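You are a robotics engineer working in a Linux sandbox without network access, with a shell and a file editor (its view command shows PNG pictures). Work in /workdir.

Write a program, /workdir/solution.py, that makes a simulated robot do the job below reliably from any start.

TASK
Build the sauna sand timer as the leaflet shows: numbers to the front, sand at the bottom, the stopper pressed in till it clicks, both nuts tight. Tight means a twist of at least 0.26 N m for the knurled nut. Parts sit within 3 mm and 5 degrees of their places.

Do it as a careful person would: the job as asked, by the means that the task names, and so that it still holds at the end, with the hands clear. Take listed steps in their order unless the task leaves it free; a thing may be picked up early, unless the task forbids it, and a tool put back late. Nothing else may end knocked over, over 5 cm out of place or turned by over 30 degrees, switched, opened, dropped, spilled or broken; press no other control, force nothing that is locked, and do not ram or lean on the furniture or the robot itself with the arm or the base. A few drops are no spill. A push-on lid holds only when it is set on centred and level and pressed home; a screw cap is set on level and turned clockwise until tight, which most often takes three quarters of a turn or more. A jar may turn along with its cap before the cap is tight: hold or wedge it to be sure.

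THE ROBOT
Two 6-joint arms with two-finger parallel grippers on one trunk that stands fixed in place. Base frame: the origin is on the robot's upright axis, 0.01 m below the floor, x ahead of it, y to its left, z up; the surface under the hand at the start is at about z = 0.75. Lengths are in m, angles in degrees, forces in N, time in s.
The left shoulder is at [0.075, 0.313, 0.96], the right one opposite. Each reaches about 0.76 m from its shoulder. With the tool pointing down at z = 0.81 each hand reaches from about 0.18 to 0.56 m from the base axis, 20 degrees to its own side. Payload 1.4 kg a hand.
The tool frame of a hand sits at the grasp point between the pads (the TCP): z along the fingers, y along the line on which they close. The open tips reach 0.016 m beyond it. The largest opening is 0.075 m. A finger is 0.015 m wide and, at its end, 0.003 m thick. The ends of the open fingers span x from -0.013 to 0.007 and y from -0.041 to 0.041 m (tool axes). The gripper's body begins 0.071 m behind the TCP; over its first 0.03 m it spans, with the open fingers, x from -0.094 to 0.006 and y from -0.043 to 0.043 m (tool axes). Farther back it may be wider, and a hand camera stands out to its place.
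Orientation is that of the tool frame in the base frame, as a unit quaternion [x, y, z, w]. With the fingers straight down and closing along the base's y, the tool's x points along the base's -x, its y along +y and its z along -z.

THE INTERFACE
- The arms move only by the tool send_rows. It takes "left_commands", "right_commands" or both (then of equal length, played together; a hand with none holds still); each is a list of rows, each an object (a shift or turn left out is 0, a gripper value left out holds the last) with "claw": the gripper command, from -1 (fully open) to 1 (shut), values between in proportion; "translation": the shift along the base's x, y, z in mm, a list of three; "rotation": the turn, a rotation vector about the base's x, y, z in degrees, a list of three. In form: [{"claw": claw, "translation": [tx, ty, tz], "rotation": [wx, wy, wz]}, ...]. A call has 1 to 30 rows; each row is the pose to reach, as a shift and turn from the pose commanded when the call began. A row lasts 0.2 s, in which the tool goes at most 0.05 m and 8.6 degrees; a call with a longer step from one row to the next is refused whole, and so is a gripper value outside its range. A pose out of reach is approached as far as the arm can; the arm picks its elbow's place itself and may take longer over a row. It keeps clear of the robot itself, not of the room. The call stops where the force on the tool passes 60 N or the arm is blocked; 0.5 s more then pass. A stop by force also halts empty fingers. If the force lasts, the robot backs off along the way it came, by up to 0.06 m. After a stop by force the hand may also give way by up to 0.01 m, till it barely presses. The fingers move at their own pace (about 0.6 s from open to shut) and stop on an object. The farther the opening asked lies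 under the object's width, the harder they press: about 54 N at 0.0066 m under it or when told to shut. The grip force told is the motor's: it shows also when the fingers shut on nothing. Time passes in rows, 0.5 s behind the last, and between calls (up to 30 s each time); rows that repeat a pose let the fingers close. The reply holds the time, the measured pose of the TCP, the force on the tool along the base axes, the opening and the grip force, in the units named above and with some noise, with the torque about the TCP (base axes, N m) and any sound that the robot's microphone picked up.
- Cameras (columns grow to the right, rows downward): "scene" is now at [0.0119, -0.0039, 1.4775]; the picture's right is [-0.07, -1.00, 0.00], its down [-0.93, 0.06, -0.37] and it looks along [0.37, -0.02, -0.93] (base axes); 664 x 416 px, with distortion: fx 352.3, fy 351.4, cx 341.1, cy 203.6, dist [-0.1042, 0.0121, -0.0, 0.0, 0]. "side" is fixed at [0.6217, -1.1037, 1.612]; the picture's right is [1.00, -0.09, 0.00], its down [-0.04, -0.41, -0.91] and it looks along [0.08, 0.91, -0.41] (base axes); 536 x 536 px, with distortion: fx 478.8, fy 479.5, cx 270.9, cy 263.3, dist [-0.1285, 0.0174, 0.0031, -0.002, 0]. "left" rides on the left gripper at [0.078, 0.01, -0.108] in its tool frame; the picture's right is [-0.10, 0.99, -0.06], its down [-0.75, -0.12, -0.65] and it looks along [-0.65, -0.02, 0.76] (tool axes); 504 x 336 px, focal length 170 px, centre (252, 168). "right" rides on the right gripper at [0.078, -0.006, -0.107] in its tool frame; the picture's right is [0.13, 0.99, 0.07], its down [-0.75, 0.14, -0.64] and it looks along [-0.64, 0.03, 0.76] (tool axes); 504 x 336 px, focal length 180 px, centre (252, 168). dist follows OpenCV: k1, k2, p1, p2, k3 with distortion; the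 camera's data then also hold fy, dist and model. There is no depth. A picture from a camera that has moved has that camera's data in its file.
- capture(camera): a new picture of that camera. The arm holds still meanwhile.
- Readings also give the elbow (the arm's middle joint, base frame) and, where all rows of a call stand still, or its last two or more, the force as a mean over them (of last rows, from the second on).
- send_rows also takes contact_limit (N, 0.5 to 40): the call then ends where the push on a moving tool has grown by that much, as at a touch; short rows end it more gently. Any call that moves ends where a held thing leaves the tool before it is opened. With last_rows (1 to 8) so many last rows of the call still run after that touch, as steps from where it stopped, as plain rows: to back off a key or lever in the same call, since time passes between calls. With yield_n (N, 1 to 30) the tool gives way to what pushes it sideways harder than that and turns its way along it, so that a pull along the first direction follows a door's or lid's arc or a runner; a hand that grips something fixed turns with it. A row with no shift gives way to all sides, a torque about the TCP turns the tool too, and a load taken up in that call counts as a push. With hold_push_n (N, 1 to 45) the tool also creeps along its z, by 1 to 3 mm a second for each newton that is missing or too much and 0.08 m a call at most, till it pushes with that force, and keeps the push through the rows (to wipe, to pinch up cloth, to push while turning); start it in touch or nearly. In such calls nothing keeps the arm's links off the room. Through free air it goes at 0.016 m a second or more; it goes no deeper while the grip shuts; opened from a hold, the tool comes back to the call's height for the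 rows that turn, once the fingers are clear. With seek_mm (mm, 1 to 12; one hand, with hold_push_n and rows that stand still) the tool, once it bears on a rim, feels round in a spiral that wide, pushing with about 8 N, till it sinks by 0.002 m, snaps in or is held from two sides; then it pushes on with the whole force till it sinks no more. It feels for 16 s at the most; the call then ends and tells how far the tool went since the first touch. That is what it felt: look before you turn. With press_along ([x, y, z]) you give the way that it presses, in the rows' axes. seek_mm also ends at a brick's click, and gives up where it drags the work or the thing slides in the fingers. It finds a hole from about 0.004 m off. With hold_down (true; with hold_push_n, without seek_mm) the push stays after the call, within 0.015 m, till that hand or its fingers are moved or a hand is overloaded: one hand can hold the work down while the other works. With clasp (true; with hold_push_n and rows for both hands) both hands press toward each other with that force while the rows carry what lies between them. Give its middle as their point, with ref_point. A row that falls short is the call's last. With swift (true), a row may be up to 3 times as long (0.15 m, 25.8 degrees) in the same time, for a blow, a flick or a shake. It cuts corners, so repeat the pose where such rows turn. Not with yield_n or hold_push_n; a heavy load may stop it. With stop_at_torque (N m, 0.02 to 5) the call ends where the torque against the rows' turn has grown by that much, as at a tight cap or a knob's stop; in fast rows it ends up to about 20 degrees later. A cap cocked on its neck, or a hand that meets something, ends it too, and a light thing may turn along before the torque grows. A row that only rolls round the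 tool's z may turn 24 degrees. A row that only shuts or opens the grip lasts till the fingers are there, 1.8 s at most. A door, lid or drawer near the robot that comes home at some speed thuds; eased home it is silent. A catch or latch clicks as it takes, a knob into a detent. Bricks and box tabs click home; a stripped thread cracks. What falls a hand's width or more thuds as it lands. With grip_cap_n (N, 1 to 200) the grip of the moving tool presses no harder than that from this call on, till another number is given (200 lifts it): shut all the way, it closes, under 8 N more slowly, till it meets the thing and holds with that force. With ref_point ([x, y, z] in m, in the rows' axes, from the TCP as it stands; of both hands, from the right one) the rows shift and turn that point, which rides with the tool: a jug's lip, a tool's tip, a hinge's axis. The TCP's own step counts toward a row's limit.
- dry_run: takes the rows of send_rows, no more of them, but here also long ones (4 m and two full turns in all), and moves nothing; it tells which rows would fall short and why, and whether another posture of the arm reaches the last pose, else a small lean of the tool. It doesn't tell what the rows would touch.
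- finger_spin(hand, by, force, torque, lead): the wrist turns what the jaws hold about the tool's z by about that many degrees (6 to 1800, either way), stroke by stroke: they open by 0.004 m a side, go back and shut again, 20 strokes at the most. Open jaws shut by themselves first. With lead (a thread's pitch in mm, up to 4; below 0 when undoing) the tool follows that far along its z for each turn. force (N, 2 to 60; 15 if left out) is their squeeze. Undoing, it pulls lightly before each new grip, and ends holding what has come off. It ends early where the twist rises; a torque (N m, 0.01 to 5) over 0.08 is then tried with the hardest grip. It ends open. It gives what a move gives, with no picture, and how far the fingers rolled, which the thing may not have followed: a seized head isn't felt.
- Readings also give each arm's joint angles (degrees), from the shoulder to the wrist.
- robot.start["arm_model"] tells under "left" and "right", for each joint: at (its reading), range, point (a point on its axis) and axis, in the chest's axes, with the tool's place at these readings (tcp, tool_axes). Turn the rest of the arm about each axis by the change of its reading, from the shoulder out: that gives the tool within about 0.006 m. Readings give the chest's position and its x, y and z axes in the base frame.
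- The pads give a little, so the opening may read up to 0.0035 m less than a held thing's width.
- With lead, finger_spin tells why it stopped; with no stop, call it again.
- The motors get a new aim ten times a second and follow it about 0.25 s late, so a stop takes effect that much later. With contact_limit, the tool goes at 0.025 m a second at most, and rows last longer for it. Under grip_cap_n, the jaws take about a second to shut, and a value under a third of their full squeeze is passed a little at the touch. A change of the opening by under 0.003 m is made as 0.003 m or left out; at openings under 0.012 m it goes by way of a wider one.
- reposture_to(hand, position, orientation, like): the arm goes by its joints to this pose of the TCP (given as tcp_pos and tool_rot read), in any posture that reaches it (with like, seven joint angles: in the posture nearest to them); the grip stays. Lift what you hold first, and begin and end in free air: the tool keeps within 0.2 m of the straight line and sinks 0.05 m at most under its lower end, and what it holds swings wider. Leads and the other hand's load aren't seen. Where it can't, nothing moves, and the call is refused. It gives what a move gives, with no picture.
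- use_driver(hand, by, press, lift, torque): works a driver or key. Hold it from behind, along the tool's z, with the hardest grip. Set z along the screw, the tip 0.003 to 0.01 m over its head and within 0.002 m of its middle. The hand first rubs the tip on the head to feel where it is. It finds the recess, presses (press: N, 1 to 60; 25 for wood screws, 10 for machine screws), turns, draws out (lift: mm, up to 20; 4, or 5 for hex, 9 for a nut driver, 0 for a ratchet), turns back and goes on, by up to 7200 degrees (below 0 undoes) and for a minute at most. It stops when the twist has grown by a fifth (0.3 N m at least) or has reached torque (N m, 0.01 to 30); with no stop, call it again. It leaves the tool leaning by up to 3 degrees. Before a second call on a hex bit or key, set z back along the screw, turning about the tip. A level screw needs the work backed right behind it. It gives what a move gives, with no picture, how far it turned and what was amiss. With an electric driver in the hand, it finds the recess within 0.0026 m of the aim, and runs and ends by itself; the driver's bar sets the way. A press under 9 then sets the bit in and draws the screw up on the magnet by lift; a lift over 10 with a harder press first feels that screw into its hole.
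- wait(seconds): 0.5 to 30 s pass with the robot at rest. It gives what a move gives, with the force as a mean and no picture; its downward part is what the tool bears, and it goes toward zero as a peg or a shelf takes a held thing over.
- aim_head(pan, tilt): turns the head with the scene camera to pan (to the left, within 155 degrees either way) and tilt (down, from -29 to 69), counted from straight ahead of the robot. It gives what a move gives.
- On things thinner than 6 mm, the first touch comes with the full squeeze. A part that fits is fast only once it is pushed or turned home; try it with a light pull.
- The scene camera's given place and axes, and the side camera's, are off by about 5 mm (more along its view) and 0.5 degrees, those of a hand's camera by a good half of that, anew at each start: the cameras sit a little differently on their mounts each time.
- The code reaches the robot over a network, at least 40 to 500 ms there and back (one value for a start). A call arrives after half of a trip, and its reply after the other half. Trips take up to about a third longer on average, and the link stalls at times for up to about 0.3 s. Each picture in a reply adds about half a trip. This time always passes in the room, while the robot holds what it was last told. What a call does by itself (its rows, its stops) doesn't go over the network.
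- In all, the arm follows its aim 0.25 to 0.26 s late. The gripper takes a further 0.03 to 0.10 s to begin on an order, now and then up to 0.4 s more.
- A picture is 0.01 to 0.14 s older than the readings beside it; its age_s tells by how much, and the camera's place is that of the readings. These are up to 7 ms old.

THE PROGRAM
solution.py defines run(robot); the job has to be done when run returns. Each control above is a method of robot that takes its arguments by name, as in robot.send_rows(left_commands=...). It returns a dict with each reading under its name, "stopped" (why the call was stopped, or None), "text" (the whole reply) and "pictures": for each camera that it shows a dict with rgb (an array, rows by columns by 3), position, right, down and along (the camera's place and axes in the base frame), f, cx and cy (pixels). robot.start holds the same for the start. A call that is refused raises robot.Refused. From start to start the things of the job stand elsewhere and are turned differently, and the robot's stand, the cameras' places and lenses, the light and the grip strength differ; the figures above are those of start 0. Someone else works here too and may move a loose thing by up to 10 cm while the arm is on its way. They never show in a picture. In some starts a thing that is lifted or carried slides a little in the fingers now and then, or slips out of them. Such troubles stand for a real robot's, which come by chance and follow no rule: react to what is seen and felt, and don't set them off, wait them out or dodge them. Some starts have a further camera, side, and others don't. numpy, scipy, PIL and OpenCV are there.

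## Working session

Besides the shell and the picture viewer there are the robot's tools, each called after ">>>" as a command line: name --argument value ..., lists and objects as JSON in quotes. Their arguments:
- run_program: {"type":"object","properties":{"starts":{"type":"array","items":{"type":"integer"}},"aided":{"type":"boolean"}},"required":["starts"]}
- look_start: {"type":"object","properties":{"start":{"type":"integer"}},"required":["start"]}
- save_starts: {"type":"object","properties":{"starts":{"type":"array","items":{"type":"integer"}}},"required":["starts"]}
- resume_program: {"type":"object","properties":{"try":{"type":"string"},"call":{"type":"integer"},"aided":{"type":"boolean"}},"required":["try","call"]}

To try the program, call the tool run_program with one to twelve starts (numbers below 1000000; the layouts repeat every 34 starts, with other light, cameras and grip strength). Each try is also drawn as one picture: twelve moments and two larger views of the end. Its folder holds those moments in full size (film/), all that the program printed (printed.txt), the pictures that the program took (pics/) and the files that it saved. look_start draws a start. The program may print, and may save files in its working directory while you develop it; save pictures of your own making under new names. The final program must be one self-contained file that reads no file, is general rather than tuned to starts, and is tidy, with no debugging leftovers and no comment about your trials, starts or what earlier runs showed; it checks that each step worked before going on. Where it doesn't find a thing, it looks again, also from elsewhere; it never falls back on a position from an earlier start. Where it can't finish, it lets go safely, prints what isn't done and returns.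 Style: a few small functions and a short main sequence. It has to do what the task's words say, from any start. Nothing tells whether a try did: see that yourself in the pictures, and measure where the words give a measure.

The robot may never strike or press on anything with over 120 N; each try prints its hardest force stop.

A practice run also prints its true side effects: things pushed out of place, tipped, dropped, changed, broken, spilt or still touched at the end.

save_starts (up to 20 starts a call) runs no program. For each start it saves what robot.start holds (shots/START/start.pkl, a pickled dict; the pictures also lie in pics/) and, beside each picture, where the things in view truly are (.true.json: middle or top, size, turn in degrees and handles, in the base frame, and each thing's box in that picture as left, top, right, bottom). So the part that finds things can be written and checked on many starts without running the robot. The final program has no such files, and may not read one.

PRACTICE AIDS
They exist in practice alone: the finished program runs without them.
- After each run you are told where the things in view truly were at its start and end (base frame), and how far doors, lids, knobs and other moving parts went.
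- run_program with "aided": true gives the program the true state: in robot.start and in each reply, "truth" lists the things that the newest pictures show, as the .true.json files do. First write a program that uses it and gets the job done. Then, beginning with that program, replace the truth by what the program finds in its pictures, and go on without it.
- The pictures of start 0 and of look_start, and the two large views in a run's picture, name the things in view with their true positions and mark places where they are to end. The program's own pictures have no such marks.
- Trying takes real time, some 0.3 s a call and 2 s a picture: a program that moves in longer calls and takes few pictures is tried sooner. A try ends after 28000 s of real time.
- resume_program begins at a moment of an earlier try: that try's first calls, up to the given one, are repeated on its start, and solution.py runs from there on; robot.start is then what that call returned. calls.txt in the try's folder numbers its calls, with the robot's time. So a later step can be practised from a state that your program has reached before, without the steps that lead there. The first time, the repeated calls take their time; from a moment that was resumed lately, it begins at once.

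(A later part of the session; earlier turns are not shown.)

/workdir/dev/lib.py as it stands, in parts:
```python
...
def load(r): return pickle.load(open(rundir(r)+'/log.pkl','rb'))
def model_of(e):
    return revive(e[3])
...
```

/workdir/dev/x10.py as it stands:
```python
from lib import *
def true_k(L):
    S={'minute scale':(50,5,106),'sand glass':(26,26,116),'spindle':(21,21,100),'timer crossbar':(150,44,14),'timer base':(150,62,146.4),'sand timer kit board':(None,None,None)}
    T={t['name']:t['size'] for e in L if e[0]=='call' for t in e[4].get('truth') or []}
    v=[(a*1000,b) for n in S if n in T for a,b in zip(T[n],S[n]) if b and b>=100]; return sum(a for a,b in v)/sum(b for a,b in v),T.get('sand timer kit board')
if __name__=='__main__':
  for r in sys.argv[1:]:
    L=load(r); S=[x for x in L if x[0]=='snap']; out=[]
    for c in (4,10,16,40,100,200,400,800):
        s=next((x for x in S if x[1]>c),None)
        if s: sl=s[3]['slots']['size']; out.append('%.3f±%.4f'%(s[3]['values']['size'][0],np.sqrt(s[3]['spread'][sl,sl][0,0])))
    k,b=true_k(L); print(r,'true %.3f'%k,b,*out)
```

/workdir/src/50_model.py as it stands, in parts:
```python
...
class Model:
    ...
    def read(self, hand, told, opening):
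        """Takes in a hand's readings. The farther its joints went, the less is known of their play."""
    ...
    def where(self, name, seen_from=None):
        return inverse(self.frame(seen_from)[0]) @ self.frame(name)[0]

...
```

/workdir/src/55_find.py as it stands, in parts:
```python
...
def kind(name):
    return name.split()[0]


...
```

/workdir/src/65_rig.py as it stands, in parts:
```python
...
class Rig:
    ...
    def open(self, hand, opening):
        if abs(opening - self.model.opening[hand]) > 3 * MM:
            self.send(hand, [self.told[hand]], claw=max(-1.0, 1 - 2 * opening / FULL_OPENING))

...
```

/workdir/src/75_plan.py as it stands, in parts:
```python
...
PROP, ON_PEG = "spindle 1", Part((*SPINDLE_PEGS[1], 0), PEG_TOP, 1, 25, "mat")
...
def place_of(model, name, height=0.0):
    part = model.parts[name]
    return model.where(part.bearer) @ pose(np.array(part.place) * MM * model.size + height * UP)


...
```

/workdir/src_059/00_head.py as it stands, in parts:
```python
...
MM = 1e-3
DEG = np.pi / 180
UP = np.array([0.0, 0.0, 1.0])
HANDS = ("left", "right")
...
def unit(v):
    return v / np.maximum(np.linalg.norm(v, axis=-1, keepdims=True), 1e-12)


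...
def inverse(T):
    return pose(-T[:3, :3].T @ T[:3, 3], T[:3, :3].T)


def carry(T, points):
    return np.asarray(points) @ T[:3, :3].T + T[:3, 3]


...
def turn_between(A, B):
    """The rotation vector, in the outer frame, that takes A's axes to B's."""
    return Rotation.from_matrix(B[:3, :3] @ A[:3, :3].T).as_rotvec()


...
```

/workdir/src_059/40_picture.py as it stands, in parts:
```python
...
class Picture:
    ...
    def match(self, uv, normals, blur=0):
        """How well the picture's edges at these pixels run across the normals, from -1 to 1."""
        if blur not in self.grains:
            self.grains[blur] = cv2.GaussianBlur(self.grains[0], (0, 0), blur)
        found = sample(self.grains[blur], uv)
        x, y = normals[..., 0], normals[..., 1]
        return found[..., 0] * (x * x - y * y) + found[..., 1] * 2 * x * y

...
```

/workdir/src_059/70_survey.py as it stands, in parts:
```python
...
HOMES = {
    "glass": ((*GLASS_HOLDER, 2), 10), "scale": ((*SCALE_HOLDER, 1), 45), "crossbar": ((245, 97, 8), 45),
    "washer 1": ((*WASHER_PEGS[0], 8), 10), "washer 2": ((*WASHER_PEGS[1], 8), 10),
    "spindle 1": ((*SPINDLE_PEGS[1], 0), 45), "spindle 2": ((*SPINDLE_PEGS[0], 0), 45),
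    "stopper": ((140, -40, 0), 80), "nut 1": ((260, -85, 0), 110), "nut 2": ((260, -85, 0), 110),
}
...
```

View /workdir/pics/b.png

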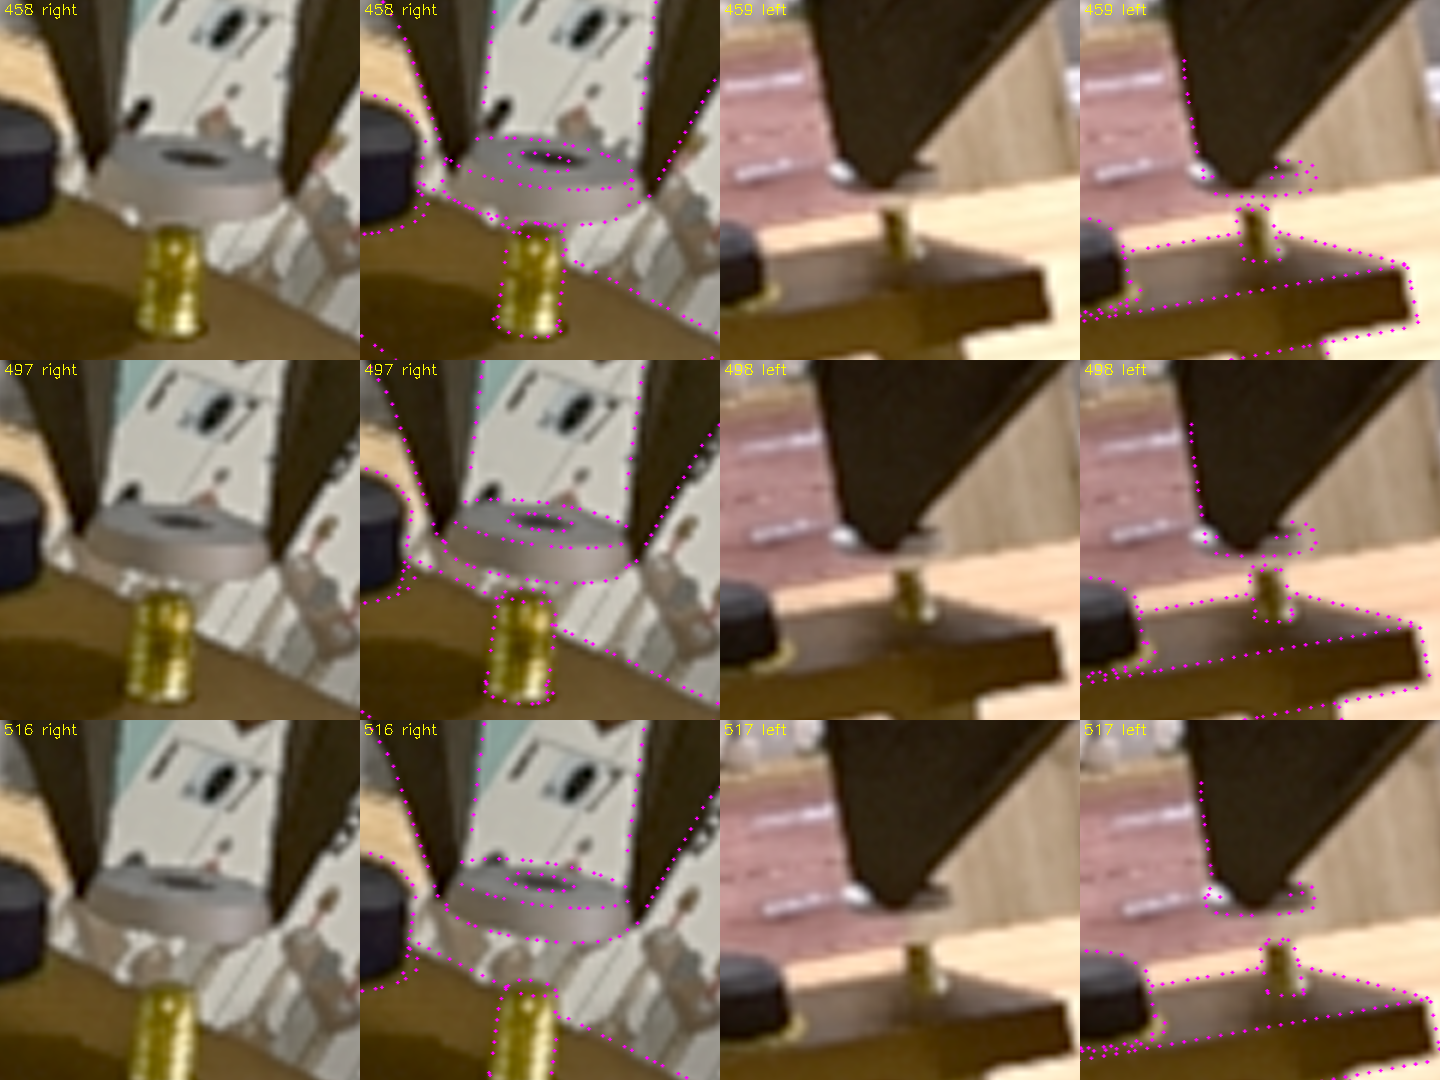

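```bash
cd /workdir/dev; cat lib.py; cat t_replay.py; cat brief.sh; ls ../runs | awk -F_ '$1>=40' | tr '\n' ' '; nproc; free -g | head -2; du -sh ../runs; df -h /workdir | tail -1
```

```text
import sys; sys.path.insert(0,'/workdir/dev')
from u import *
import time
say=print
for _f in sorted(glob.glob('/workdir/src/*.py')): exec(compile(open(_f).read(),_f,'exec'))
def tpose(o,h): return pose(o[h+'_tcp_pos'],Rotation.from_quat(o[h+'_tool_rot']).as_matrix())
def draw(m,p,names,s=3,box=None):
    im=cv2.resize((255*(p.rgb[...,::-1]/255)**.7).astype(np.uint8),None,fx=s,fy=s,interpolation=cv2.INTER_CUBIC)
    for o in m.outlines([p],names):
        for u in o.uv: cv2.circle(im,tuple((((u+.5)*s-.5)*16).astype(int)),8 if s<4 else 20,(255,0,255),-1,cv2.LINE_AA,4)
    if box is not None:
        c=p.project(carry(inverse(m.camera_frame(p)[0]),box[0]))*s; im=cv2.getRectSubPix(im,box[1],tuple(np.round(c)+.5))
    return im if p.camera=='scene' else im[::-1,::-1].copy()

def rundir(r): return sorted(glob.glob(f'/workdir/runs/{r}'))[-1] if '_' in r else sorted(glob.glob(f'/workdir/runs/*_start{r}'))[-1]
def load(r): return pickle.load(open(rundir(r)+'/log.pkl','rb'))
def model_of(e):
    return revive(e[3])
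def revive(v):
    m=Model(); vars(m).update(copy.deepcopy(v))
    for h in HANDS:
        if h+' stray' not in m.values: m.put(h+' stray',np.zeros(3),np.zeros(3))
    return m
def views(L):
    "call number, picture, and the model as it was when the arm next moved"
    for i,e in enumerate(L):
        if e[0]=='call' and e[2]=='capture':
            s=next((x for x in L[i:] if x[0]=='snap' and x[2] in('send','end')),None)
            yield e[1],(lambda e=e:Picture(e[3]['camera'],e[4]['pictures'][e[3]['camera']])),s,e[4].get('truth')
def true_err(m,TT):
    out={}
    for n in KIT:
        c=[T for t,T in TT.items() if kind(t)==kind(n)]
        if n in m.values and c and n not in('board','base'):
            E=m.where(n,'base'); out[n]=min(((E[:3,3]-(inverse(TT['base'])@T)[:3,3])*1000 for T in c),key=np.linalg.norm)
    return out
def rig_at(L,c,tag=None):
    e=[x for x in L if x[0]=='snap' and x[1]==c and (tag is None or x[2].startswith(tag))][-1]
    rig=Rig.__new__(Rig); rig.model=model_of(e); vars(rig).update(copy.deepcopy(e[4])); rig.drive=lambda h,p,**k: print('drive',h,len(p)); return rig
def why(rig,hand,T):
    model,room,load=rig.model,Room(rig.model,hand),rig.load(hand)
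    gap=lambda at,l=load: room.gap(lifted(at,-SAG),model.opening[hand],l)
    print('ends',[(e[:3,3],gap(e),gap(e,None)) for e in (model.where(hand),T)])
    for height in room.floor+np.arange(0.05,0.4,0.04):
        path=route(model,hand,T,height); print(round(height-room.floor,2),[int(1000*gap(model.hand_at(hand,j))) for j in path])
def heading(T): return np.arctan2(T[1,0],T[0,0])
# t_replay.py "RUNS" [code] : replays readings and pictures; error of the predicted grasp point against the picture alone
from lib import *
from x10 import true_k
import lib
lib.say=lambda *a: a[0]=='STRAYED' and a[2]>a[1]+.06 and print(*a)
for f in sys.argv[2:]: exec(open(f).read() if f.endswith('.py') else f,vars(lib))
np.set_printoptions(precision=2,suppress=True,linewidth=200)
names=['board','base']; ALL=[]
def q(m,p): fo,e=np.sum([edge_lengths(m,[p],n) for n in names],0); return fo/e if e>100 else np.nan
class Fake:
    Refused=KeyError
    def __init__(s,L): s.c=iter([e for e in L if e[0]=='call']); s.start=next(s.c)[4]
    def __getattr__(s,n): return lambda **k: setattr(s,'e',next(s.c)) or s.e[4]
def ks(m,k): return '%+.1f±%.1f'%(100*(m.size-k),100*np.sqrt(m.spread[0,0]))
for r in sys.argv[1].split():
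    L=load(r); rig=Rig(Fake(L)); rig.drive=rig.travel=lambda *a,**k: rig.call(rig.robot.send_rows); survey(rig); m=rig.model; rows=[]; lastq={}; n=0; k0=true_k(L)[0]; K=[ks(m,k0)]
    for e in L[[id(x) for x in L].index(id(rig.robot.e))+1:]:
        if e[0]=='snap': rec=e[3]; tag=e[2] if e[2] not in('send','pic') else locals().get('tag',''); continue
        if 'mount nut' in tag or n>int(os.environ.get('N',80)): break
        if e[2]!='capture':
            for h in HANDS: m.read(h,tpose(e[4],h),e[4][h+'_gripper_width'])
            continue
        h=e[3]['camera']; p=Picture(h,e[4]['pictures'][h]); m.backlash=copy.deepcopy(rec['backlash']); n+=1
        for k in PARTS: m.put(k,rec['values'][k],np.zeros(6),rec['parents'][k])
        if 'insert' in tag: m.loosen('base',NUDGED/2)
        b=m.copy(); lib.align(m,p,PARTS)
        if n in(4,10,20,40,80): K.append(ks(m,k0))
        if h in HANDS:
            t=m.copy(); t.spread*=0; t.loosen(h+' play',JOINT_PLAY*5); t.fit([p],names)
            if h in lastq and q(t,p)>0: rows.append((np.linalg.norm(m.joints[h]-lastq[h])/DEG,np.linalg.norm((t.where(h,'board')-b.where(h,'board'))[:3,3])/MM,q(b,p),q(m,p)))
            lastq[h]=m.joints[h]
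    a=np.array(rows); ALL.append(a); near=a[:,0]<12
    print(r,*K,'| near',np.percentile(a[near,1],[50,90,100]),'far',np.percentile(a[~near,1],[50,90,100]),'after',np.nanpercentile(a[:,3],[0,50]),flush=True)
for s in "$@"; do d=$(ls -d /workdir/runs/*_start$s | tail -1); echo == $d; python3 - $d/log.txt <<'P'
import sys,re
out=[];taps=0
for l in open(sys.argv[1]):
    l=l.rstrip(); b=l.split('] ',1)[-1].strip()
    if re.match(r'> (mount|tighten|straighten|press)',b): out.append('\n'+l.replace('> ','').replace(' min','m'))
    elif b.startswith('grip'): w=b.split(); out.append(f'{w[-5][0]}{w[-4]}/{float(w[-1]):.0f}')
    elif b.startswith('tap'): out.append('t')
    elif b.startswith('turned') and '(' not in b.split()[1]: out.append('.')
    elif b.startswith('SHIFTED'): out.append('SH'+re.search(r'\(.*?\)',b)[0])
    elif b.startswith('placed'): out.append(b.split(' base')[0][7:])
    elif b.startswith('TRUE'): out.append('TRUE'+b.split()[-1])
    elif b.startswith('lean '): out.append('L'+b.split()[1])
    elif b.startswith('press '): out.append(b.split()[1])
    elif re.match(r'!|TEXT|STUCK|missing|wound|stroke|Traceback|\w*Error|> (rock|prod|search|set_down)|cpu|marks|view 0',b): out.append(l[:110])
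print(' '.join(out).replace('t t','tt').replace('t t','tt').replace('. .','..').replace('. .','..'))
P
done
040_start1 040_start28 041_start1 042_start28 043_start1 044_start28 045_start46 045_start47 046_start48 046_start49 047_start40 047_start80 048_start40 048_start80 049_start40 050_start50 050_start53 051_start37 051_start38 051_start39 051_start41 052_start39 053_start39 054_start39 055_start114 055_start37 055_start43 055_start56 055_start73 055_start74 056_start114 056_start37 056_start43 056_start56 057_start114 057_start37 057_start43 057_start56 058_start25 058_start37 058_start43 058_start56 059_start114 059_start17 059_start23 059_start37 060_start114 060_start37 061_start114 062_start206 062_start213 062_start226 062_start37 a_1 a_28 b_1 b_28 2
               total        used        free      shared  buff/cache   available
Mem:               3           0           3           0           0           3
8.6G	../runs
/dev/vda        252G   12G   70G  15% /
```

```bash
cd /workdir/runs; python3 - <<'E'
import glob,re,collections
rows=collections.defaultdict(list)
for f in sorted(glob.glob('0[4-6]*/log.txt')):
    cur=None
    for l in open(f):
        m=re.match(r'\[\d+\] > insert (.*)',l)
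        if m: cur=[m.group(1).strip(),0]
        elif cur and re.match(r'\[\d+\] tap',l): cur[1]+=1
        elif cur and re.match(r'\[\d+\] (placed|! insert)',l):
            rows[cur[0]].append(f"{cur[1]}{'!' if '!' in l or 'False' in l else ''}"+(f"({f[:3]}_{f.split('start')[1].split('/')[0]})" if cur[1]>6 else '')); cur=None
for k,v in rows.items(): print(k,' '.join(v))
E
```

```text
scale 8(040_1) 1 1 7(045_47) 1 8(048_40) 1 0! 1 1 4 1 30!(055_114) 30!(055_37) 1 2 1 10(058_25) 18!(058_37) 1 2 1 30!(059_114) 30!(059_114) 13(059_114) 7(059_17) 1 1 2 1 1 1 1
glass 1 1 1 1 1 1 1 1 1 1 1 1 1 1 1 1 1 1 2 1 1
spindle 1 1 1 1 1 1 1 1 1 1 1 1 1 2 1 1 1 2 1 1 1 1 2 1 3 1 4 0! 1 1 1 28!(062_226) 1 2 1 1
spindle 2 3 1 2 9(045_47) 1 1 1 1 1 1 1 1 1 1 1 1 1 1 1 1
crossbar 1 1 30!(045_46) 12!(045_46) 0! 1 1 1 1 0! 0! 1 1 1 1 1 1 1 1 1 0! 1 1 1 1
stopper 1 1 1 1 1 1 1 1 0! 1 1 1 1 1 1 1 1 1 1
washer 1 29(040_28) 1 9(046_48) 1 1 1 1 1 2 1 1 1 1 5 1
washer 2 1 1 1 1 1 1 1 1 3 4 2 19(062_226) 19(062_37)
nut 1 0! 1 1 1 1 1 1 1 1 1 1 1 1 1 1 1
nut 2 1 1 1 1 1 1 1 1 1 1 1 1
```

```bash
cd /workdir/dev; export OMP_NUM_THREADS=1 OPENBLAS_NUM_THREADS=1; cat > mk_wash.py <<'E'
# collects the washer episodes (snaps, pictures) in a small file
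from lib import *
out=[]
for f in sorted(glob.glob('/workdir/runs/0[4-9]*/log.txt')):
    if '> insert washer' not in open(f).read(): continue
    r=f.split('/')[-2]
    try: L=load(r)
    except Exception as e: print(r,e); continue
    cur=None
    for e in L:
        if e[0]=='snap' and e[2].startswith('take washer'): cur=[]; out.append((r,e[2][5:],cur))
        elif e[0]=='snap' and e[2].startswith(('mount','end')):
            if cur is not None: cur.append(e)
            cur=None
        if cur is not None: cur.append(e)
    del L
pickle.dump(out,open('wash.pkl','wb')); print([(r,n,len(c)) for r,n,c in out])
E
time python mk_wash.py; ls -la wash.pkl
```

```text
[('040_start28', 'washer 1', 198), ('040_start28', 'washer 2', 60), ('045_start47', 'washer 1', 61), ('045_start47', 'washer 2', 63), ('046_start48', 'washer 1', 42), ('046_start48', 'washer 1', 131), ('046_start49', 'washer 1', 39), ('046_start49', 'washer 1', 74), ('046_start49', 'washer 1', 70), ('048_start40', 'washer 1', 64), ('048_start40', 'washer 2', 65), ('048_start80', 'washer 1', 60), ('048_start80', 'washer 2', 63), ('051_start38', 'washer 1', 62), ('051_start38', 'washer 2', 59), ('051_start39', 'washer 1', 70), ('051_start39', 'washer 2', 61), ('051_start41', 'washer 1', 60), ('051_start41', 'washer 2', 65), ('060_start114', 'washer 1', 67), ('060_start114', 'washer 2', 64), ('061_start114', 'washer 2', 85), ('062_start206', 'washer 1', 67), ('062_start206', 'washer 2', 80), ('062_start213', 'washer 1', 64), ('062_start213', 'washer 2', 70), ('062_start226', 'washer 1', 74), ('062_start226', 'washer 2', 176), ('062_start37', 'washer 1', 69), ('062_start37', 'washer 2', 173)]
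-rw-r--r-- 1 agent agent 343685070 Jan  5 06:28 wash.pkl
real	0m5.627s
user	0m2.913s
sys	0m2.182s
```

```bash
cd /workdir/dev; export OMP_NUM_THREADS=1 OPENBLAS_NUM_THREADS=1; cat > t_wash.py <<'E'
from lib import *
np.set_printoptions(precision=1,suppress=True,linewidth=220,sign='+')
W=pickle.load(open('wash.pkl','rb'))
for r,n,L in W:
    S=[e for e in L if e[0]=='snap']
    held=[e for e in S if e[3]['parents'][n] in HANDS]
    if not held or S[-1][3]['parents'][n]!='base': continue
    m=model_of(held[-1]); h=m.parents[n]
    # the hand where it let go
    i=[id(e) for e in S].index(id(held[-1])); m1=model_of(S[i+1])
    H=m1.where(h); true=carry(inverse(H),place_of(m1,n)[:3,3]*(1,1,0)+(0,0,m1.where(n)[2,3]))
    ahead=unit(H[:3,2]*(1,1,0)); A=np.array([ahead,np.cross(UP,ahead),UP])@H[:3,:3]
    vals=[]
    for e in held:
        v=e[3]['values'][n][:3,3]
        if not vals or np.abs(v-vals[-1]).max()>1e-6: vals.append(v)
    m0=model_of([e for e in S if e[1]<=held[0][1] and e[3]['parents'][n]=='board'][-1])
    home=np.array(HOMES[n][0])*MM*m0.size
    print(r,n[-1],h[0],'onpeg',(m0.values[n][:3,3]-home)/MM,'w',round(m.opening[h]/MM/m.size,1),'err',*[(A@(v-true)/MM)[:2] for v in vals[:7]])
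E
python t_wash.py; python - <<'E'
import json,glob
import numpy as np
for f in sorted(glob.glob('/workdir/shots/*/pics/*scene*.true.json'))[:3]:
    t=json.load(open(f)); t=t['things'] if isinstance(t,dict) else t
    print([ (x['name'],x['size']) for x in t if 'washer' in x['name'] or 'board' in x['name']])
E
```

```text
040_start28 1 r onpeg [+0.2 +1.3 +0.5] w 22.0 err [+0.5 -0.8] [+0.4 -0.4] [+1.2 -0.4] [-0.7 -0.5] [-0.  -0.5] [-1.  -0.5] [+0.9 -0.4]
040_start28 2 r onpeg [-1.  +0.7 +0.4] w 23.0 err [-0.7 -0.7] [-0.6 -0.3] [+0.2 -0.4] [-0.1 -0.3]
045_start47 1 l onpeg [+0.1 +0.2 +0.5] w 21.6 err [+0.7 +0.6] [+0.9 +0.2] [+0.7 -0. ] [+0.9 -0.1]
045_start47 2 r onpeg [-0.3 +0.5 +0.5] w 21.6 err [+0.5 +1.5] [+0.3 +1. ] [+0.6 +0.8] [+0.3 +0.8]
046_start48 1 r onpeg [+1.8 +7.4 -3.7] w 21.4 err [+7.4 -1.4] [+7.1 -0.6] [+7.  -0.8] [+7.3 -0.8] [+7.1 -0.8]
048_start40 1 r onpeg [+0.7 +1.5 +1.1] w 22.4 err [+1.2 +0.1] [+0.9 +0.1] [+0.3 +0.5] [+0.3 +0.4]
048_start40 2 r onpeg [-1.4 +2.  +0.6] w 22.4 err [+0.9 -0.1] [+0.9 +0.2] [+1.4 +0.1] [+0.9 -0. ]
048_start80 1 r onpeg [+0.2 +0.5 +0.6] w 23.1 err [-0.2 +0.8] [-0.4 +0.7] [-0.5 +0.8] [-0.4 +0.7]
048_start80 2 r onpeg [+0.3 +0.6 +0.9] w 21.6 err [-0.2 -0. ] [-0.4 +0.1] [-0.2 +0.2] [-0.3 +0.2]
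051_start38 1 r onpeg [+0.4 +1.3 +0.5] w 21.6 err [+0.4 +0. ] [+0.2 +0.6] [+0.1 +0.2] [-0.1 +0.2]
051_start38 2 r onpeg [-0.2 +0.8 +0.7] w 21.6 err [-0.2 -0.6] [-0.3 -0.7] [+0.2 -0.4] [-0.2 -0.2]
051_start39 1 r onpeg [+1.7 +0.1 +0.5] w 21.5 err [+0.8 +0.3] [+0.5 +0. ] [+0.5 +0.1] [-0.1 +0.1]
051_start39 2 r onpeg [+1.3 -0.1 +0.6] w 21.5 err [+1.1 +0.3] [+0.9 +0.2] [-0.4 +0.3] [-0.  +0.3]
051_start41 1 r onpeg [-0.2 +0.9 +0.2] w 22.5 err [-0.3 -0.8] [-0.1 -0.8] [-0.2 -0.8] [-0.2 -0.7]
051_start41 2 r onpeg [-0.2 +1.3 +0.2] w 23.0 err [+0.1 -0.1] [-0.1 +0.1] [+0.7 +0.2] [+0.1 +0.1]
060_start114 1 r onpeg [+0.2 +0.5 +0.6] w 22.8 err [+2.4 +0.5] [+2.4 +0. ] [+1.3 +0.4] [+1.2 +0.2]
060_start114 2 r onpeg [+0.7 +1.6 +0.7] w 21.7 err [+2.  -0.3] [+2.1 +0.1] [+1.2 +0.1] [+0.8 -0. ]
061_start114 2 r onpeg [-245.4  +44.8 +123.6] w 22.0 err [-0.1 -0.6] [-0.2 +0.6] [-0.1 -0.7] [-0.2 -0.8]
062_start206 1 l onpeg [+0.7 +1.7 +0.5] w 23.0 err [+0.7 -0.2] [+0.3 -0.1] [+0.4 -0.1] [+1.2 -0.2]
062_start206 2 l onpeg [+0.6 -0.6 +0.9] w 23.0 err [+1.2 -0.4] [+1.  -0.1] [+0.6 -0. ] [+0.5 -0. ]
062_start213 1 r onpeg [+0.2 -0.9 +0.5] w 22.4 err [+0.7 +0.8] [+0.6 +0.7] [+1.6 +0.8] [+1.  +0.9]
062_start213 2 r onpeg [-0.1 +0.6 +1.1] w 21.7 err [+1.  +0.5] [+0.7 +0.8] [+0.3 +0.5] [+0.4 +0.5]
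062_start226 1 r onpeg [-0.8 +2.9 +0.8] w 23.3 err [+0.3 +1.1] [+0.1 +1.3] [-0.2 +1.1] [-0.5 +1.1]
062_start226 2 r onpeg [+1.1 -0.1 +0.3] w 21.3 err [-2.4 +0.4] [-2.  +0.4] [+0.  +0.3] [-1.3 -0.1] [-0.5 +0.1] [-0.8 +0.2] [-0.1 +0.2]
062_start37 1 l onpeg [-0.1 +0.3 +0.7] w 21.6 err [-0.  -0.4] [+0.1 -0.2] [-0.1 +0.3] [-0.1 +0.4]
062_start37 2 r onpeg [+1.5 -0.9 +0.8] w 21.4 err [-0.9 +0.2] [-0.8 +0. ] [+0.5 +0.3] [-2.4 +1.6] [-2.9 +0.8] [-1.7 +0.2] [+0.4 +0.5]
[('timer washer', [0.022, 0.022, 0.004]), ('timer washer', [0.022, 0.022, 0.004])]
[('timer washer', [0.022, 0.022, 0.004]), ('timer washer', [0.022, 0.022, 0.004])]
[('timer washer', [0.022, 0.022, 0.004]), ('timer washer', [0.022, 0.022, 0.004])]
```

```bash
cd /workdir/dev; export OMP_NUM_THREADS=1 OPENBLAS_NUM_THREADS=1; cat > t_lift.py <<'E'
from lib import *
np.set_printoptions(precision=1,suppress=True,linewidth=220,sign='+')
rows=[]
for f in sorted(glob.glob('/workdir/runs/'+sys.argv[1]+'/log.pkl')):
    r=f.split('/')[-2]; L=load(r); n=None
    for i,e in enumerate(L):
        if e[0]=='snap' and e[2].startswith('take '): n=e[2][5:]
        if n and e[0]=='snap' and e[2]=='send' and e[3]['parents'][n] in HANDS:
            m0=model_of(e); h=m0.parents[n]
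            j=next((j for j in range(i,len(L)) if L[j][0]=='snap' and L[j][2]=='pic'),None)
            if j:
                m1=model_of(L[j]); c=[x for x in L[i:j] if x[0]=='call']; H=m0.where(h)
                ahead=unit(H[:3,2]*(1,1,0)); A=np.array([ahead,np.cross(UP,ahead),UP])
                d=A@(m1.where(n)-m0.where(n))[:3,3]/MM; w=A@turn_between(m0.where(n),m1.where(n))/DEG
                peg=n==PROP and np.linalg.norm(m0.where(n,'board')[:3,3]/m0.size/MM-ON_PEG.place)<4
                rows.append((kind(n)+'P'*int(peg),r,h[0],round(np.arcsin(-H[2,2])/DEG),d,w,np.array(c[-1][4][h+'_ft_force']),len(c)))
            n=None
    del L
for k in sorted(set(r[0] for r in rows)):
    R=[r for r in rows if r[0]==k]; D=np.array([np.r_[r[4],r[5],r[6][2]] for r in R]); print(k,len(R),'med',np.median(D,0),'sd',D.std(0))
    for r in R:
        if k.endswith('P') or r[4][2]<27: print('   ',*r[1:])
E
python t_lift.py "0[4-9]*"
```

```text
crossbar 39 med [ -4.5  +0.8 +24.6  +0.2  +1.2  -0.   -1.1] sd [+2.  +4.1 +5.6 +1.1 +0.6 +5.8 +0.6]
    041_start1 r 52 [ -5.4  -0.5 +26.4] [-0.1 +1.4 -0.1] [+1.  -0.7 -0.8] 2
    041_start1 r 71 [ -5.1  +2.2 +26.3] [+0.6 +1.4 +0. ] [+0.2 +0.4 -1. ] 2
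    041_start1 r 65 [ -4.5  +4.5 +25.1] [+1.3 +1.3 -0.1] [+0.2 -0.8 -2.1] 2
    045_start46 r 52 [ -7.9  +0.8 +21.4] [+0.2 +2.2 +0. ] [-0.5 -0.5 -1.2] 2
    045_start47 l 54 [ -5.1  +0.5 +23.2] [+0.2 +1.8 +0. ] [-0.5 -0.5 -1.8] 2
    045_start47 l 61 [ -6.3  -0.5 +23. ] [-0.1 +1.7 +0. ] [+0.7 +0.8 -0.6] 2
    046_start48 r 60 [ -1.7  +0.8 +22.2] [+0.9 +1.3 -0.2] [-0.7 +0.6 -0.5] 2
    046_start48 r 42 [ +0.   +1.1 +23.4] [+1.2 +0.3 -0.1] [+0.2 +0.  -0.8] 2
    046_start48 r 60 [ -1.6  +1.1 +20.6] [+0.7 +1.  -0. ] [+0.7 -1.  -2.2] 2
    046_start49 l 50 [ -4.5  +1.5 +22.8] [+0.7 +1.8 +0. ] [+0.2 -0.2 -1.5] 2
    046_start49 l 42 [ -7.   -1.1 +18.5] [-0.3 +2.2 -0. ] [+0.2 +0.2 -0.6] 2
    048_start40 r 52 [ -5.9  +3.2 +22. ] [+1.  +1.8 -0.1] [+0.4 -0.9 -0.9] 2
    048_start80 r 52 [ -7.4  -1.3 +23. ] [-0.4 +2.  -0. ] [+0.7 +0.  -1.8] 2
    048_start80 l 42 [ -4.4  -5.4 +26.6] [-1.2 +1.  -0. ] [+0.  +0.6 -2.1] 2
    048_start80 l 42 [ -3.6  -4.6 +26.8] [-1.2 +1.  -0. ] [+0.7 -0.2 -1.1] 2
    050_start53 r 56 [ -3.9  +5.9 +23.4] [+1.5 +1.  +0. ] [+0.5 -0.4 -1.4] 2
    050_start53 r 55 [ -4.1  +6.  +25.3] [+1.5 +1.1 -0. ] [+0.4 -0.1 -2.4] 2
    051_start38 r 45 [ -1.4  +4.6 +26.1] [+1.4 +0.4 +0.1] [-0.5 +0.2 -1. ] 2
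    051_start39 r 50 [ -2.1  -5.9 +24.2] [-1.5 +0.5 +0. ] [+0.2 +0.3 -0.4] 2
    051_start41 r 42 [ -4.7  -6.6 +23.5] [-1.5 +1.1 -0.1] [-0.4 +0.4 -0.9] 2
    051_start41 r 55 [ -7.3  +3.6 +21.5] [+0.9 +1.9 +0. ] [-0.5 +0.6 -2.3] 2
    055_start37 r 61 [-5.3 -6.  -7.2] [ +0.2  +0.  -36.5] [+1.5 -0.7 -0.5] 4
    055_start37 r 65 [ -4.2  +5.6 +24.5] [+1.6 +1.2 -0. ] [+0.7 -0.1 -0.9] 2
    055_start37 r 55 [ -6.4  +2.7 +26.2] [+0.7 +1.6 -0. ] [+0.6 -0.2 -1.5] 2
    055_start73 r 50 [ -1.6  -4.9 +25.9] [-1.4 +0.4 -0. ] [+0.3 +0.4 -1.3] 2
    060_start114 r 52 [ -6.4  -1.3 +24.7] [-0.4 +1.6 -0.1] [-0.2 -0.3 -1.7] 2
    060_start114 l 42 [ -4.4  -3.  +25.3] [-1.  +1.  +0.1] [-0.4 -0.9 -1.1] 2
    062_start206 l 48 [ -3.   -5.7 +23.2] [-1.4 +0.9 -0.1] [+0.3 -0.1 -2. ] 2
    062_start206 l 59 [ -5.1  -3.1 +24. ] [-0.7 +1.4 +0.1] [+0.1 +0.1 -0.4] 2
    062_start213 r 52 [ -6.   -3.  +23.4] [-0.8 +1.5 +0. ] [-1.  +0.  -1.1] 2
    062_start226 r 60 [ -5.3  +3.4 +24.6] [+0.9 +1.4 +0. ] [+0.6 -0.3 -0.8] 2
    062_start37 r 68 [ -4.8  +5.  +24.6] [+1.4 +1.4 +0. ] [+0.6 +0.5 +0. ] 2
    062_start37 r 60 [ -5.9  +3.1 +25.8] [+0.7 +1.4 +0. ] [-0.9 -0.3 -1.3] 2
glass 25 med [ -7.6  -0.1 +25.6  -0.   +1.7  +0.   -1.3] sd [+2.6 +2.  +2.2 +0.5 +0.6 +0.1 +0.4]
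    040_start28 l 50 [ -9.1  -0.1 +26.1] [+0.  +2.1 +0.1] [+1.  +0.2 -1.1] 2
    045_start46 l 50 [ -8.6  +0.5 +25.9] [+0.1 +1.8 +0.1] [-0.6 +0.2 -1.3] 2
    046_start48 l 50 [ -6.2  -2.4 +26.6] [-0.6 +1.5 +0. ] [-0.1 -0.8 -1.5] 2
    046_start48 l 47 [ -5.9  -2.5 +24.7] [-0.5 +1.4 -0. ] [-0.1 -0.3 -0.7] 2
    046_start49 l 50 [ -9.   +1.7 +26.8] [+0.4 +2.  +0.1] [-1.2 +0.1 -1.5] 2
    048_start40 l 42 [ -6.7  +1.6 +24.8] [+0.4 +1.7 +0.1] [-0.2 -0.9 -1.6] 2
    048_start80 l 50 [ -7.   +0.3 +26.2] [+0.1 +1.9 -0. ] [+0.4 -0.1 -1.3] 2
    050_start53 l 50 [ -9.3  -0.7 +25.4] [-0.1 +1.8 -0. ] [-0.4 -1.2 -1.8] 2
    050_start53 l 65 [ -6.2  -4.1 +24.4] [-1.1 +1.7 -0. ] [+0.2 +0.  -1.3] 2
    051_start37 l 50 [ -6.7  -0.3 +25.2] [-0.1 +1.5 +0. ] [-0.3 +0.3 -1.4] 2
    051_start38 l 50 [ -8.4  -0.1 +24.3] [-0.  +1.9 -0. ] [-0.7 +0.3 -0.5] 2
    051_start39 l 50 [ -8.1  +1.2 +25. ] [+0.2 +1.6 -0. ] [-0.1 -0.3 -0.7] 2
    051_start41 l 42 [ -9.7  -0.1 +21.8] [-0.  +2.1 +0.1] [-0.5 -0.9 -0.9] 2
    055_start37 l 50 [ -5.9  -0.2 +25. ] [-0.1 +1.6 -0. ] [-0.7 -0.5 -1.5] 2
    055_start73 l 50 [ -6.   -0.5 +25.2] [-0.1 +1.5 -0. ] [-0.3 +0.2 -1.6] 2
    055_start74 l 41 [ -7.8  +2.3 +23.6] [+0.5 +1.8 +0.1] [-0.2 +1.1 -0.7] 2
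    060_start114 l 51 [ -7.6  +1.  +25.9] [+0.2 +1.7 +0. ] [-1.2 -0.9 -1.8] 2
    062_start213 l 49 [ -9.4  +0.  +26.8] [-0.  +2.  +0.1] [+2.5 -0.1 -1.1] 2
    062_start226 l 26 [ -5.8  +6.3 +18.5] [+1.5 +1.4 -0. ] [+0.  +0.3 -0.7] 2
    062_start37 l 50 [ -6.4  -1.2 +25.6] [-0.2 +1.3 +0. ] [-0.8 -0.3 -1.7] 2
nut 31 med [ -7.7  -0.  +27.5  +0.   +1.8  +0.   -1.3] sd [+1.8 +1.8 +4.5 +0.3 +0.5 +0.1 +0.5]
    045_start47 l 48 [ -9.5  -0.7 +18.9] [-0.1 +2.5 -0.1] [+0.5 +1.  -1.3] 2
    045_start47 l 66 [ -7.8  +0.7 +24.9] [+0.2 +2.3 +0.6] [-1.4 -0.1 -1.8] 2
    046_start48 r 48 [ -4.2  -0.  +26. ] [+0.1 +1.8 -0.1] [+0.1 -0.4 -1.3] 2
    046_start48 r 48 [ -6.2  +0.3 +26.1] [+0.  +1.9 -0. ] [-0.8 -0.6 -1.7] 2
    046_start49 l 60 [ -6.5  -0.1 +24.8] [+0.1 +2.1 +0. ] [-0.2 +0.2 -0.9] 2
    046_start49 l 60 [ -6.7  -0.  +24.4] [+0.1 +2.  +0. ] [+0.4 -0.8 -0.4] 2
    048_start80 l 48 [ -8.2  -0.4 +20.6] [-0.1 +2.3 +0.1] [+0.3 -0.3 -1.1] 2
    050_start53 l 54 [ -8.7  -0.7 +20.6] [-0.1 +2.2 -0. ] [-0.1 -0.4 -1.4] 2
    050_start53 l 60 [ -8.4  -1.  +23.1] [-0.1 +2.  +0. ] [-0.4 -1.  -1.2] 2
    051_start38 l 42 [ -9.5  +2.6 +18. ] [+0.7 +2.3 +0. ] [+0.  +0.1 -1.5] 2
    060_start114 l 48 [ -7.4  +0.6 +18.8] [+0.  +1.8 -0. ] [+0.1 -0.4 -1.9] 2
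    062_start206 l 66 [ -8.4  +0.1 +24.7] [+0.1 +1.9 +0. ] [+0.  -0.1 -1.4] 2
    062_start213 l 48 [ -7.7  -1.5 +21. ] [-0.2 +1.9 -0. ] [-0.8 -0.2 -1.2] 2
    062_start37 l 48 [ -6.  -4. +22.] [-1.  +1.6 +0.1] [-0.5 +0.4 -1.7] 2
    062_start37 l 53 [ -7.8  -1.  +23.3] [-0.2 +1.9 -0.1] [-0.2 +0.  -1.4] 2
scale 85 med [ -4.   +0.4 +27.5  +0.1  +1.1  +0.   -0.8] sd [+2.1 +3.4 +3.2 +0.8 +0.5 +0.1 +0.5]
    040_start1 r 17 [ -3.   +5.  +26.2] [+1.1 +0.8 +0.1] [+0.5 +0.6 -0.2] 2
    045_start46 l 59 [ -4.5  -0.5 +26.9] [-0.1 +1.5 +0.1] [-0.3 -1.3 -1. ] 2
    045_start46 r 18 [ -2.8  +5.4 +25.1] [+1.3 +0.8 +0.1] [-0.4 -0.3 -0.2] 2
    046_start48 r 25 [ -2.9  +4.9 +25.5] [+1.3 +0.8 +0. ] [-0.4 -0.4 -0.6] 2
    048_start40 r 16 [ -4.8  +2.5 +21.9] [+0.7 +1.4 -0. ] [-0.7 +0.1 -0.7] 2
    048_start80 r 16 [ -2.9  +5.2 +22.2] [+1.4 +1.  +0.1] [+0.5 -0.3 -0.8] 2
    050_start53 r 17 [ -3.8  +3.8 +22.7] [+1.  +1.1 -0. ] [-0.3 -0.4 -0.4] 2
    051_start37 l 48 [ -6.2  -1.6 +26.3] [-0.4 +1.3 -0. ] [-0.4 -0.8 -0.5] 2
    051_start37 r 22 [ -4.1  +3.7 +22.8] [+0.9 +1.1 +0.1] [+0.5 -0.8 -0.8] 2
    051_start38 r 18 [ -3.   +4.8 +24.4] [+1.2 +0.8 +0. ] [+0.9 -0.8 -0.3] 2
    051_start41 r 25 [ -3.1  +5.2 +25.4] [+1.2 +0.8 +0. ] [+0.4 +0.  -0.1] 2
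    055_start114 r 15 [ -3.2  +5.2 +24.3] [+1.4 +0.9 +0.1] [-0.5 -0.4 -1.7] 2
    055_start37 l 57 [ -4.7  -0.8 +26.5] [-0.2 +1.  +0. ] [-0.1 +0.1 -0.4] 2
    055_start37 r 17 [ -4.8  +4.1 +21.3] [+1.  +1.3 +0.1] [-0.3 +0.5 -0.6] 2
    055_start37 r 12 [ -4.   +3.5 +19.1] [+1.1 +1.4 +0. ] [-0.4 -0.9 -1. ] 2
    055_start56 l 51 [ -4.9  -0.4 +25.4] [-0.1 +1.3 -0. ] [+0.  +0.6 -1.1] 2
    055_start74 l 73 [ -5.3  +1.1 +26.8] [+0.3 +1.3 +0. ] [+0.5 +0.  -1.5] 2
    055_start74 r 16 [ -5.7  +2.3 +21.5] [+0.5 +1.4 -0. ] [+0.2 -0.4 -1. ] 2
    056_start114 l 60 [ -5.3  +0.5 +27. ] [+0.1 +1.3 +0. ] [-0.9 +0.6 -1.3] 2
    056_start37 l 48 [ -6.8  -1.3 +25.8] [-0.3 +1.3 -0.1] [-1.1 -0.3 -0.4] 2
    057_start114 r 16 [ -3.5  +5.7 +23.5] [+1.4 +0.9 -0. ] [+0.1 -1.  -1. ] 2
    057_start114 r 13 [ -2.6  +4.4 +24.5] [+1.2 +0.8 -0. ] [-0.7 +0.1 -1. ] 2
    057_start37 l 57 [ -6.9  -1.3 +25. ] [-0.3 +1.5 +0. ] [-0.5 -1.  -0.1] 2
    057_start56 r 12 [ -2.8  +3.4 +25.2] [+0.9 +0.9 -0. ] [+0.8 +1.1 -0.8] 2
    057_start56 r 12 [ -3.5  +5.  +22. ] [+1.2 +1.  -0. ] [-0.4 -0.6 -1.2] 2
    059_start114 r 14 [ -4.1  +2.2 +23.9] [+0.4 +1.1 +0.1] [+0.2 -0.1 -1.5] 2
    059_start17 l 51 [ -4.8  -0.9 +25.9] [-0.2 +1.3 +0. ] [-0.9 +0.2 -1.5] 2
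    059_start17 r 29 [ -2.7  +4.5 +23.8] [+1.1 +0.8 +0. ] [-0.1 +0.1 -0.8] 2
    059_start23 l 49 [ -5.1  -0.7 +25. ] [-0.1 +1.2 +0. ] [+0.4 -1.1 -0.6] 2
    059_start37 l 58 [ -4.6  -0.8 +26.4] [-0.3 +1.2 -0. ] [-0.3 +0.  -1.3] 2
    060_start114 r 25 [ -4.5  +3.9 +23.5] [+0.9 +1.1 -0. ] [+0. +0. -1.] 2
    062_start213 r 29 [ -3.2  +3.8 +23.8] [+0.9 +1.1 +0.2] [-1.2 +0.3 -0.7] 2
    062_start226 l 50 [ -4.1  -0.4 +26.8] [-0.1 +1.1 +0. ] [-0.6 +0.  -1.2] 2
    062_start226 r 14 [ -2.   -4.1 +23.1] [-1.3 +0.5 +0. ] [-0.1 +0.1 -1.6] 2
    062_start37 l 58 [ -3.8  -0.9 +26.8] [-0.3 +1.1 -0. ] [-0.2 +0.3 -1.1] 2
spindle 61 med [ -4.7  +0.2 +31.5  -0.   +1.   +0.   -1. ] sd [+2.6 +1.7 +4.2 +0.4 +0.7 +0.1 +0.5]
    040_start1 r 50 [ -6.2  +0.7 +23.8] [+0.1 +1.8 -0. ] [+0.2 +0.  -1.5] 2
    040_start28 r 50 [ -4.7  +0.4 +23.3] [+0.  +1.6 -0. ] [-0.5 -0.4 -1. ] 2
    045_start46 r 34 [ -5.9  +0.5 +22. ] [+0.  +1.5 +0. ] [-0.9 -0.4 -1.1] 2
    046_start48 r 34 [ -4.7  -1.8 +20.3] [-0.5 +1.5 -0.1] [-0.6 +0.5 -0.6] 2
    046_start48 r 42 [ -4.5  -1.2 +21.3] [-0.5 +1.5 +0. ] [-0.2 -0.1 -1.4] 2
    048_start40 r 42 [ -5.5  +0.4 +24.1] [+0.  +1.7 +0. ] [-1.4 -0.3 -1.3] 2
    048_start80 r 42 [ -4.8  +0.9 +22.2] [+0.  +1.5 +0.2] [+0.6 +0.4 -1.2] 2
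    050_start50 r 50 [ -5.9  +1.  +26.1] [+0.1 +1.5 +0.1] [-0.4 -0.4 -0.7] 2
    050_start50 r 50 [ -6.3  +1.  +26.3] [+0.1 +1.3 +0.1] [-0.4 -0.2 -0.3] 2
    051_start38 r 42 [ -5.9  -0.2 +22.2] [-0.1 +1.6 -0.1] [+0.  -0.5 -1.2] 2
    051_start39 r 42 [ -5.6  +0.5 +23.5] [-0.  +1.6 +0.1] [+0.4 +0.1 -0.6] 2
    051_start41 r 50 [ -5.8  -0.1 +24.6] [-0.1 +1.6 -0. ] [+0.1 -1.4 -0.6] 2
    055_start73 r 42 [ -5.5  +0.4 +22.9] [+0.  +1.5 -0. ] [+0.2 -0.4 -0.8] 2
    055_start74 r 42 [ -5.2  -0.3 +25.3] [-0.2 +1.5 +0. ] [+0.  +0.4 -1.2] 2
spindleP 4 med [ -5.7  +0.5 +28.   +0.1  +1.   +0.1  -1. ] sd [ +3.4  +0.4 +10.7  +0.1  +0.9  +0.1  +1.3]
    060_start114 r 34 [ -2.8  +0.5 +24.8] [-0.  +0.8 +0.1] [-0.9 +1.1 -1.4] 2
    062_start213 l 42 [ -5.8  +0.3 +31.9] [+0.1 +1.  -0.1] [+0.4 +0.1 -0.7] 2
    062_start226 r 42 [-12.   +1.3  +5.4] [+0.1 +3.1 +0.3] [+0.  +0.5 -3.9] 2
    062_start37 l 42 [ -5.7  +0.6 +31.3] [+0.1 +0.9 +0.1] [-1.  -0.4 -0.7] 2
stopper 23 med [ -5.4  +0.4 +28.2  +0.   +1.2  +0.   -0.8] sd [+1.7 +1.6 +3.2 +0.4 +0.3 +0.1 +0.3]
    046_start48 r 54 [ -4.2  -1.6 +27. ] [-0.5 +1.3 -0.1] [-0.1 -0.9 -1.3] 2
    046_start48 r 54 [ -4.7  -1.  +26.2] [-0.3 +1.2 -0. ] [-0.2 +0.3 -0.8] 2
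    048_start80 l 48 [ -5.4  +0.2 +24.8] [+0.1 +1.4 +0. ] [-0.1 -0.2 -0.6] 2
    050_start53 l 66 [ -6.9  +0.4 +26.8] [+0.1 +1.4 -0.1] [+0.3 +0.3 -0.9] 2
    051_start38 l 49 [ -6.2  +3.4 +23.9] [+0.8 +1.4 +0. ] [+0.4 +0.2 -0.7] 2
    051_start39 l 54 [ -5.5  +3.6 +25.6] [+1.  +1.4 +0. ] [-1.3 +0.3 -1. ] 2
    055_start37 l 60 [ +1.1  +3.  +25.8] [+1.2 +0.5 +0.2] [-0.8 -0.2 -1.1] 2
    060_start114 l 48 [ -4.4  +3.  +21. ] [+0.2 +1.4 +0.2] [+0.4 -0.1 -0.3] 2
    062_start213 l 48 [ -6.6  -1.3 +24.5] [-0.2 +1.5 +0. ] [+0.5 -0.1 -0.6] 2
washer 30 med [ -4.9  -0.2 +27.6  -0.1  +1.3  -0.   -1.1] sd [+1.3 +1.  +2.5 +0.3 +0.2 +0.1 +0.5]
    045_start47 l 60 [ -4.9  +0.2 +24.1] [+0.1 +1.4 +0. ] [+0.4 +0.6 -0.3] 2
    045_start47 r 54 [ -4.   -0.4 +26.9] [-0.2 +1.8 -0.1] [+0.1 -0.3 -1. ] 2
    046_start48 r 54 [ -2.6  -0.5 +25.1] [-0.2 +1.3 -0. ] [-0.6 +0.1 -1.5] 2
    046_start48 r 52 [ -2.4  -1.4 +26.3] [-0.4 +1.2 -0.3] [-0.2 -0.1 -0.5] 2
    046_start49 l 60 [ -3.9  -0.3 +26.6] [-0.  +1.3 +0.2] [-0.5 +0.1 -1. ] 2
    046_start49 l 53 [ -3.4  +3.8 +24.7] [+1.3 +1.  +0.1] [+0.5 -0.8 -1.6] 2
    048_start80 r 42 [ -3.4  -0.2 +26.4] [-0.3 +1.5 +0.2] [-0.3 +0.8 -0.7] 2
    048_start80 r 48 [ -2.1  +0.  +25.9] [-0.2 +1.3 +0.1] [+0.4 +0.1 -1. ] 2
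    060_start114 r 47 [ -6.7  +1.1 +26.9] [+0.2 +1.4 +0. ] [-0.6 +0.3 -1.1] 2
    061_start114 r 41 [ -3.5  -0.1 +26.7] [-0.3 +1.3 +0.2] [+0.6 +0.4 -0.9] 2
    062_start206 l 60 [ -5.4  -1.3 +24. ] [-0.4 +1.7 -0.1] [-0.3 +0.4 -0.5] 2
    062_start37 l 48 [ -5.5  -0.9 +23.1] [-0.2 +1.5 +0. ] [+0.1 +0.3 +0.1] 2
```

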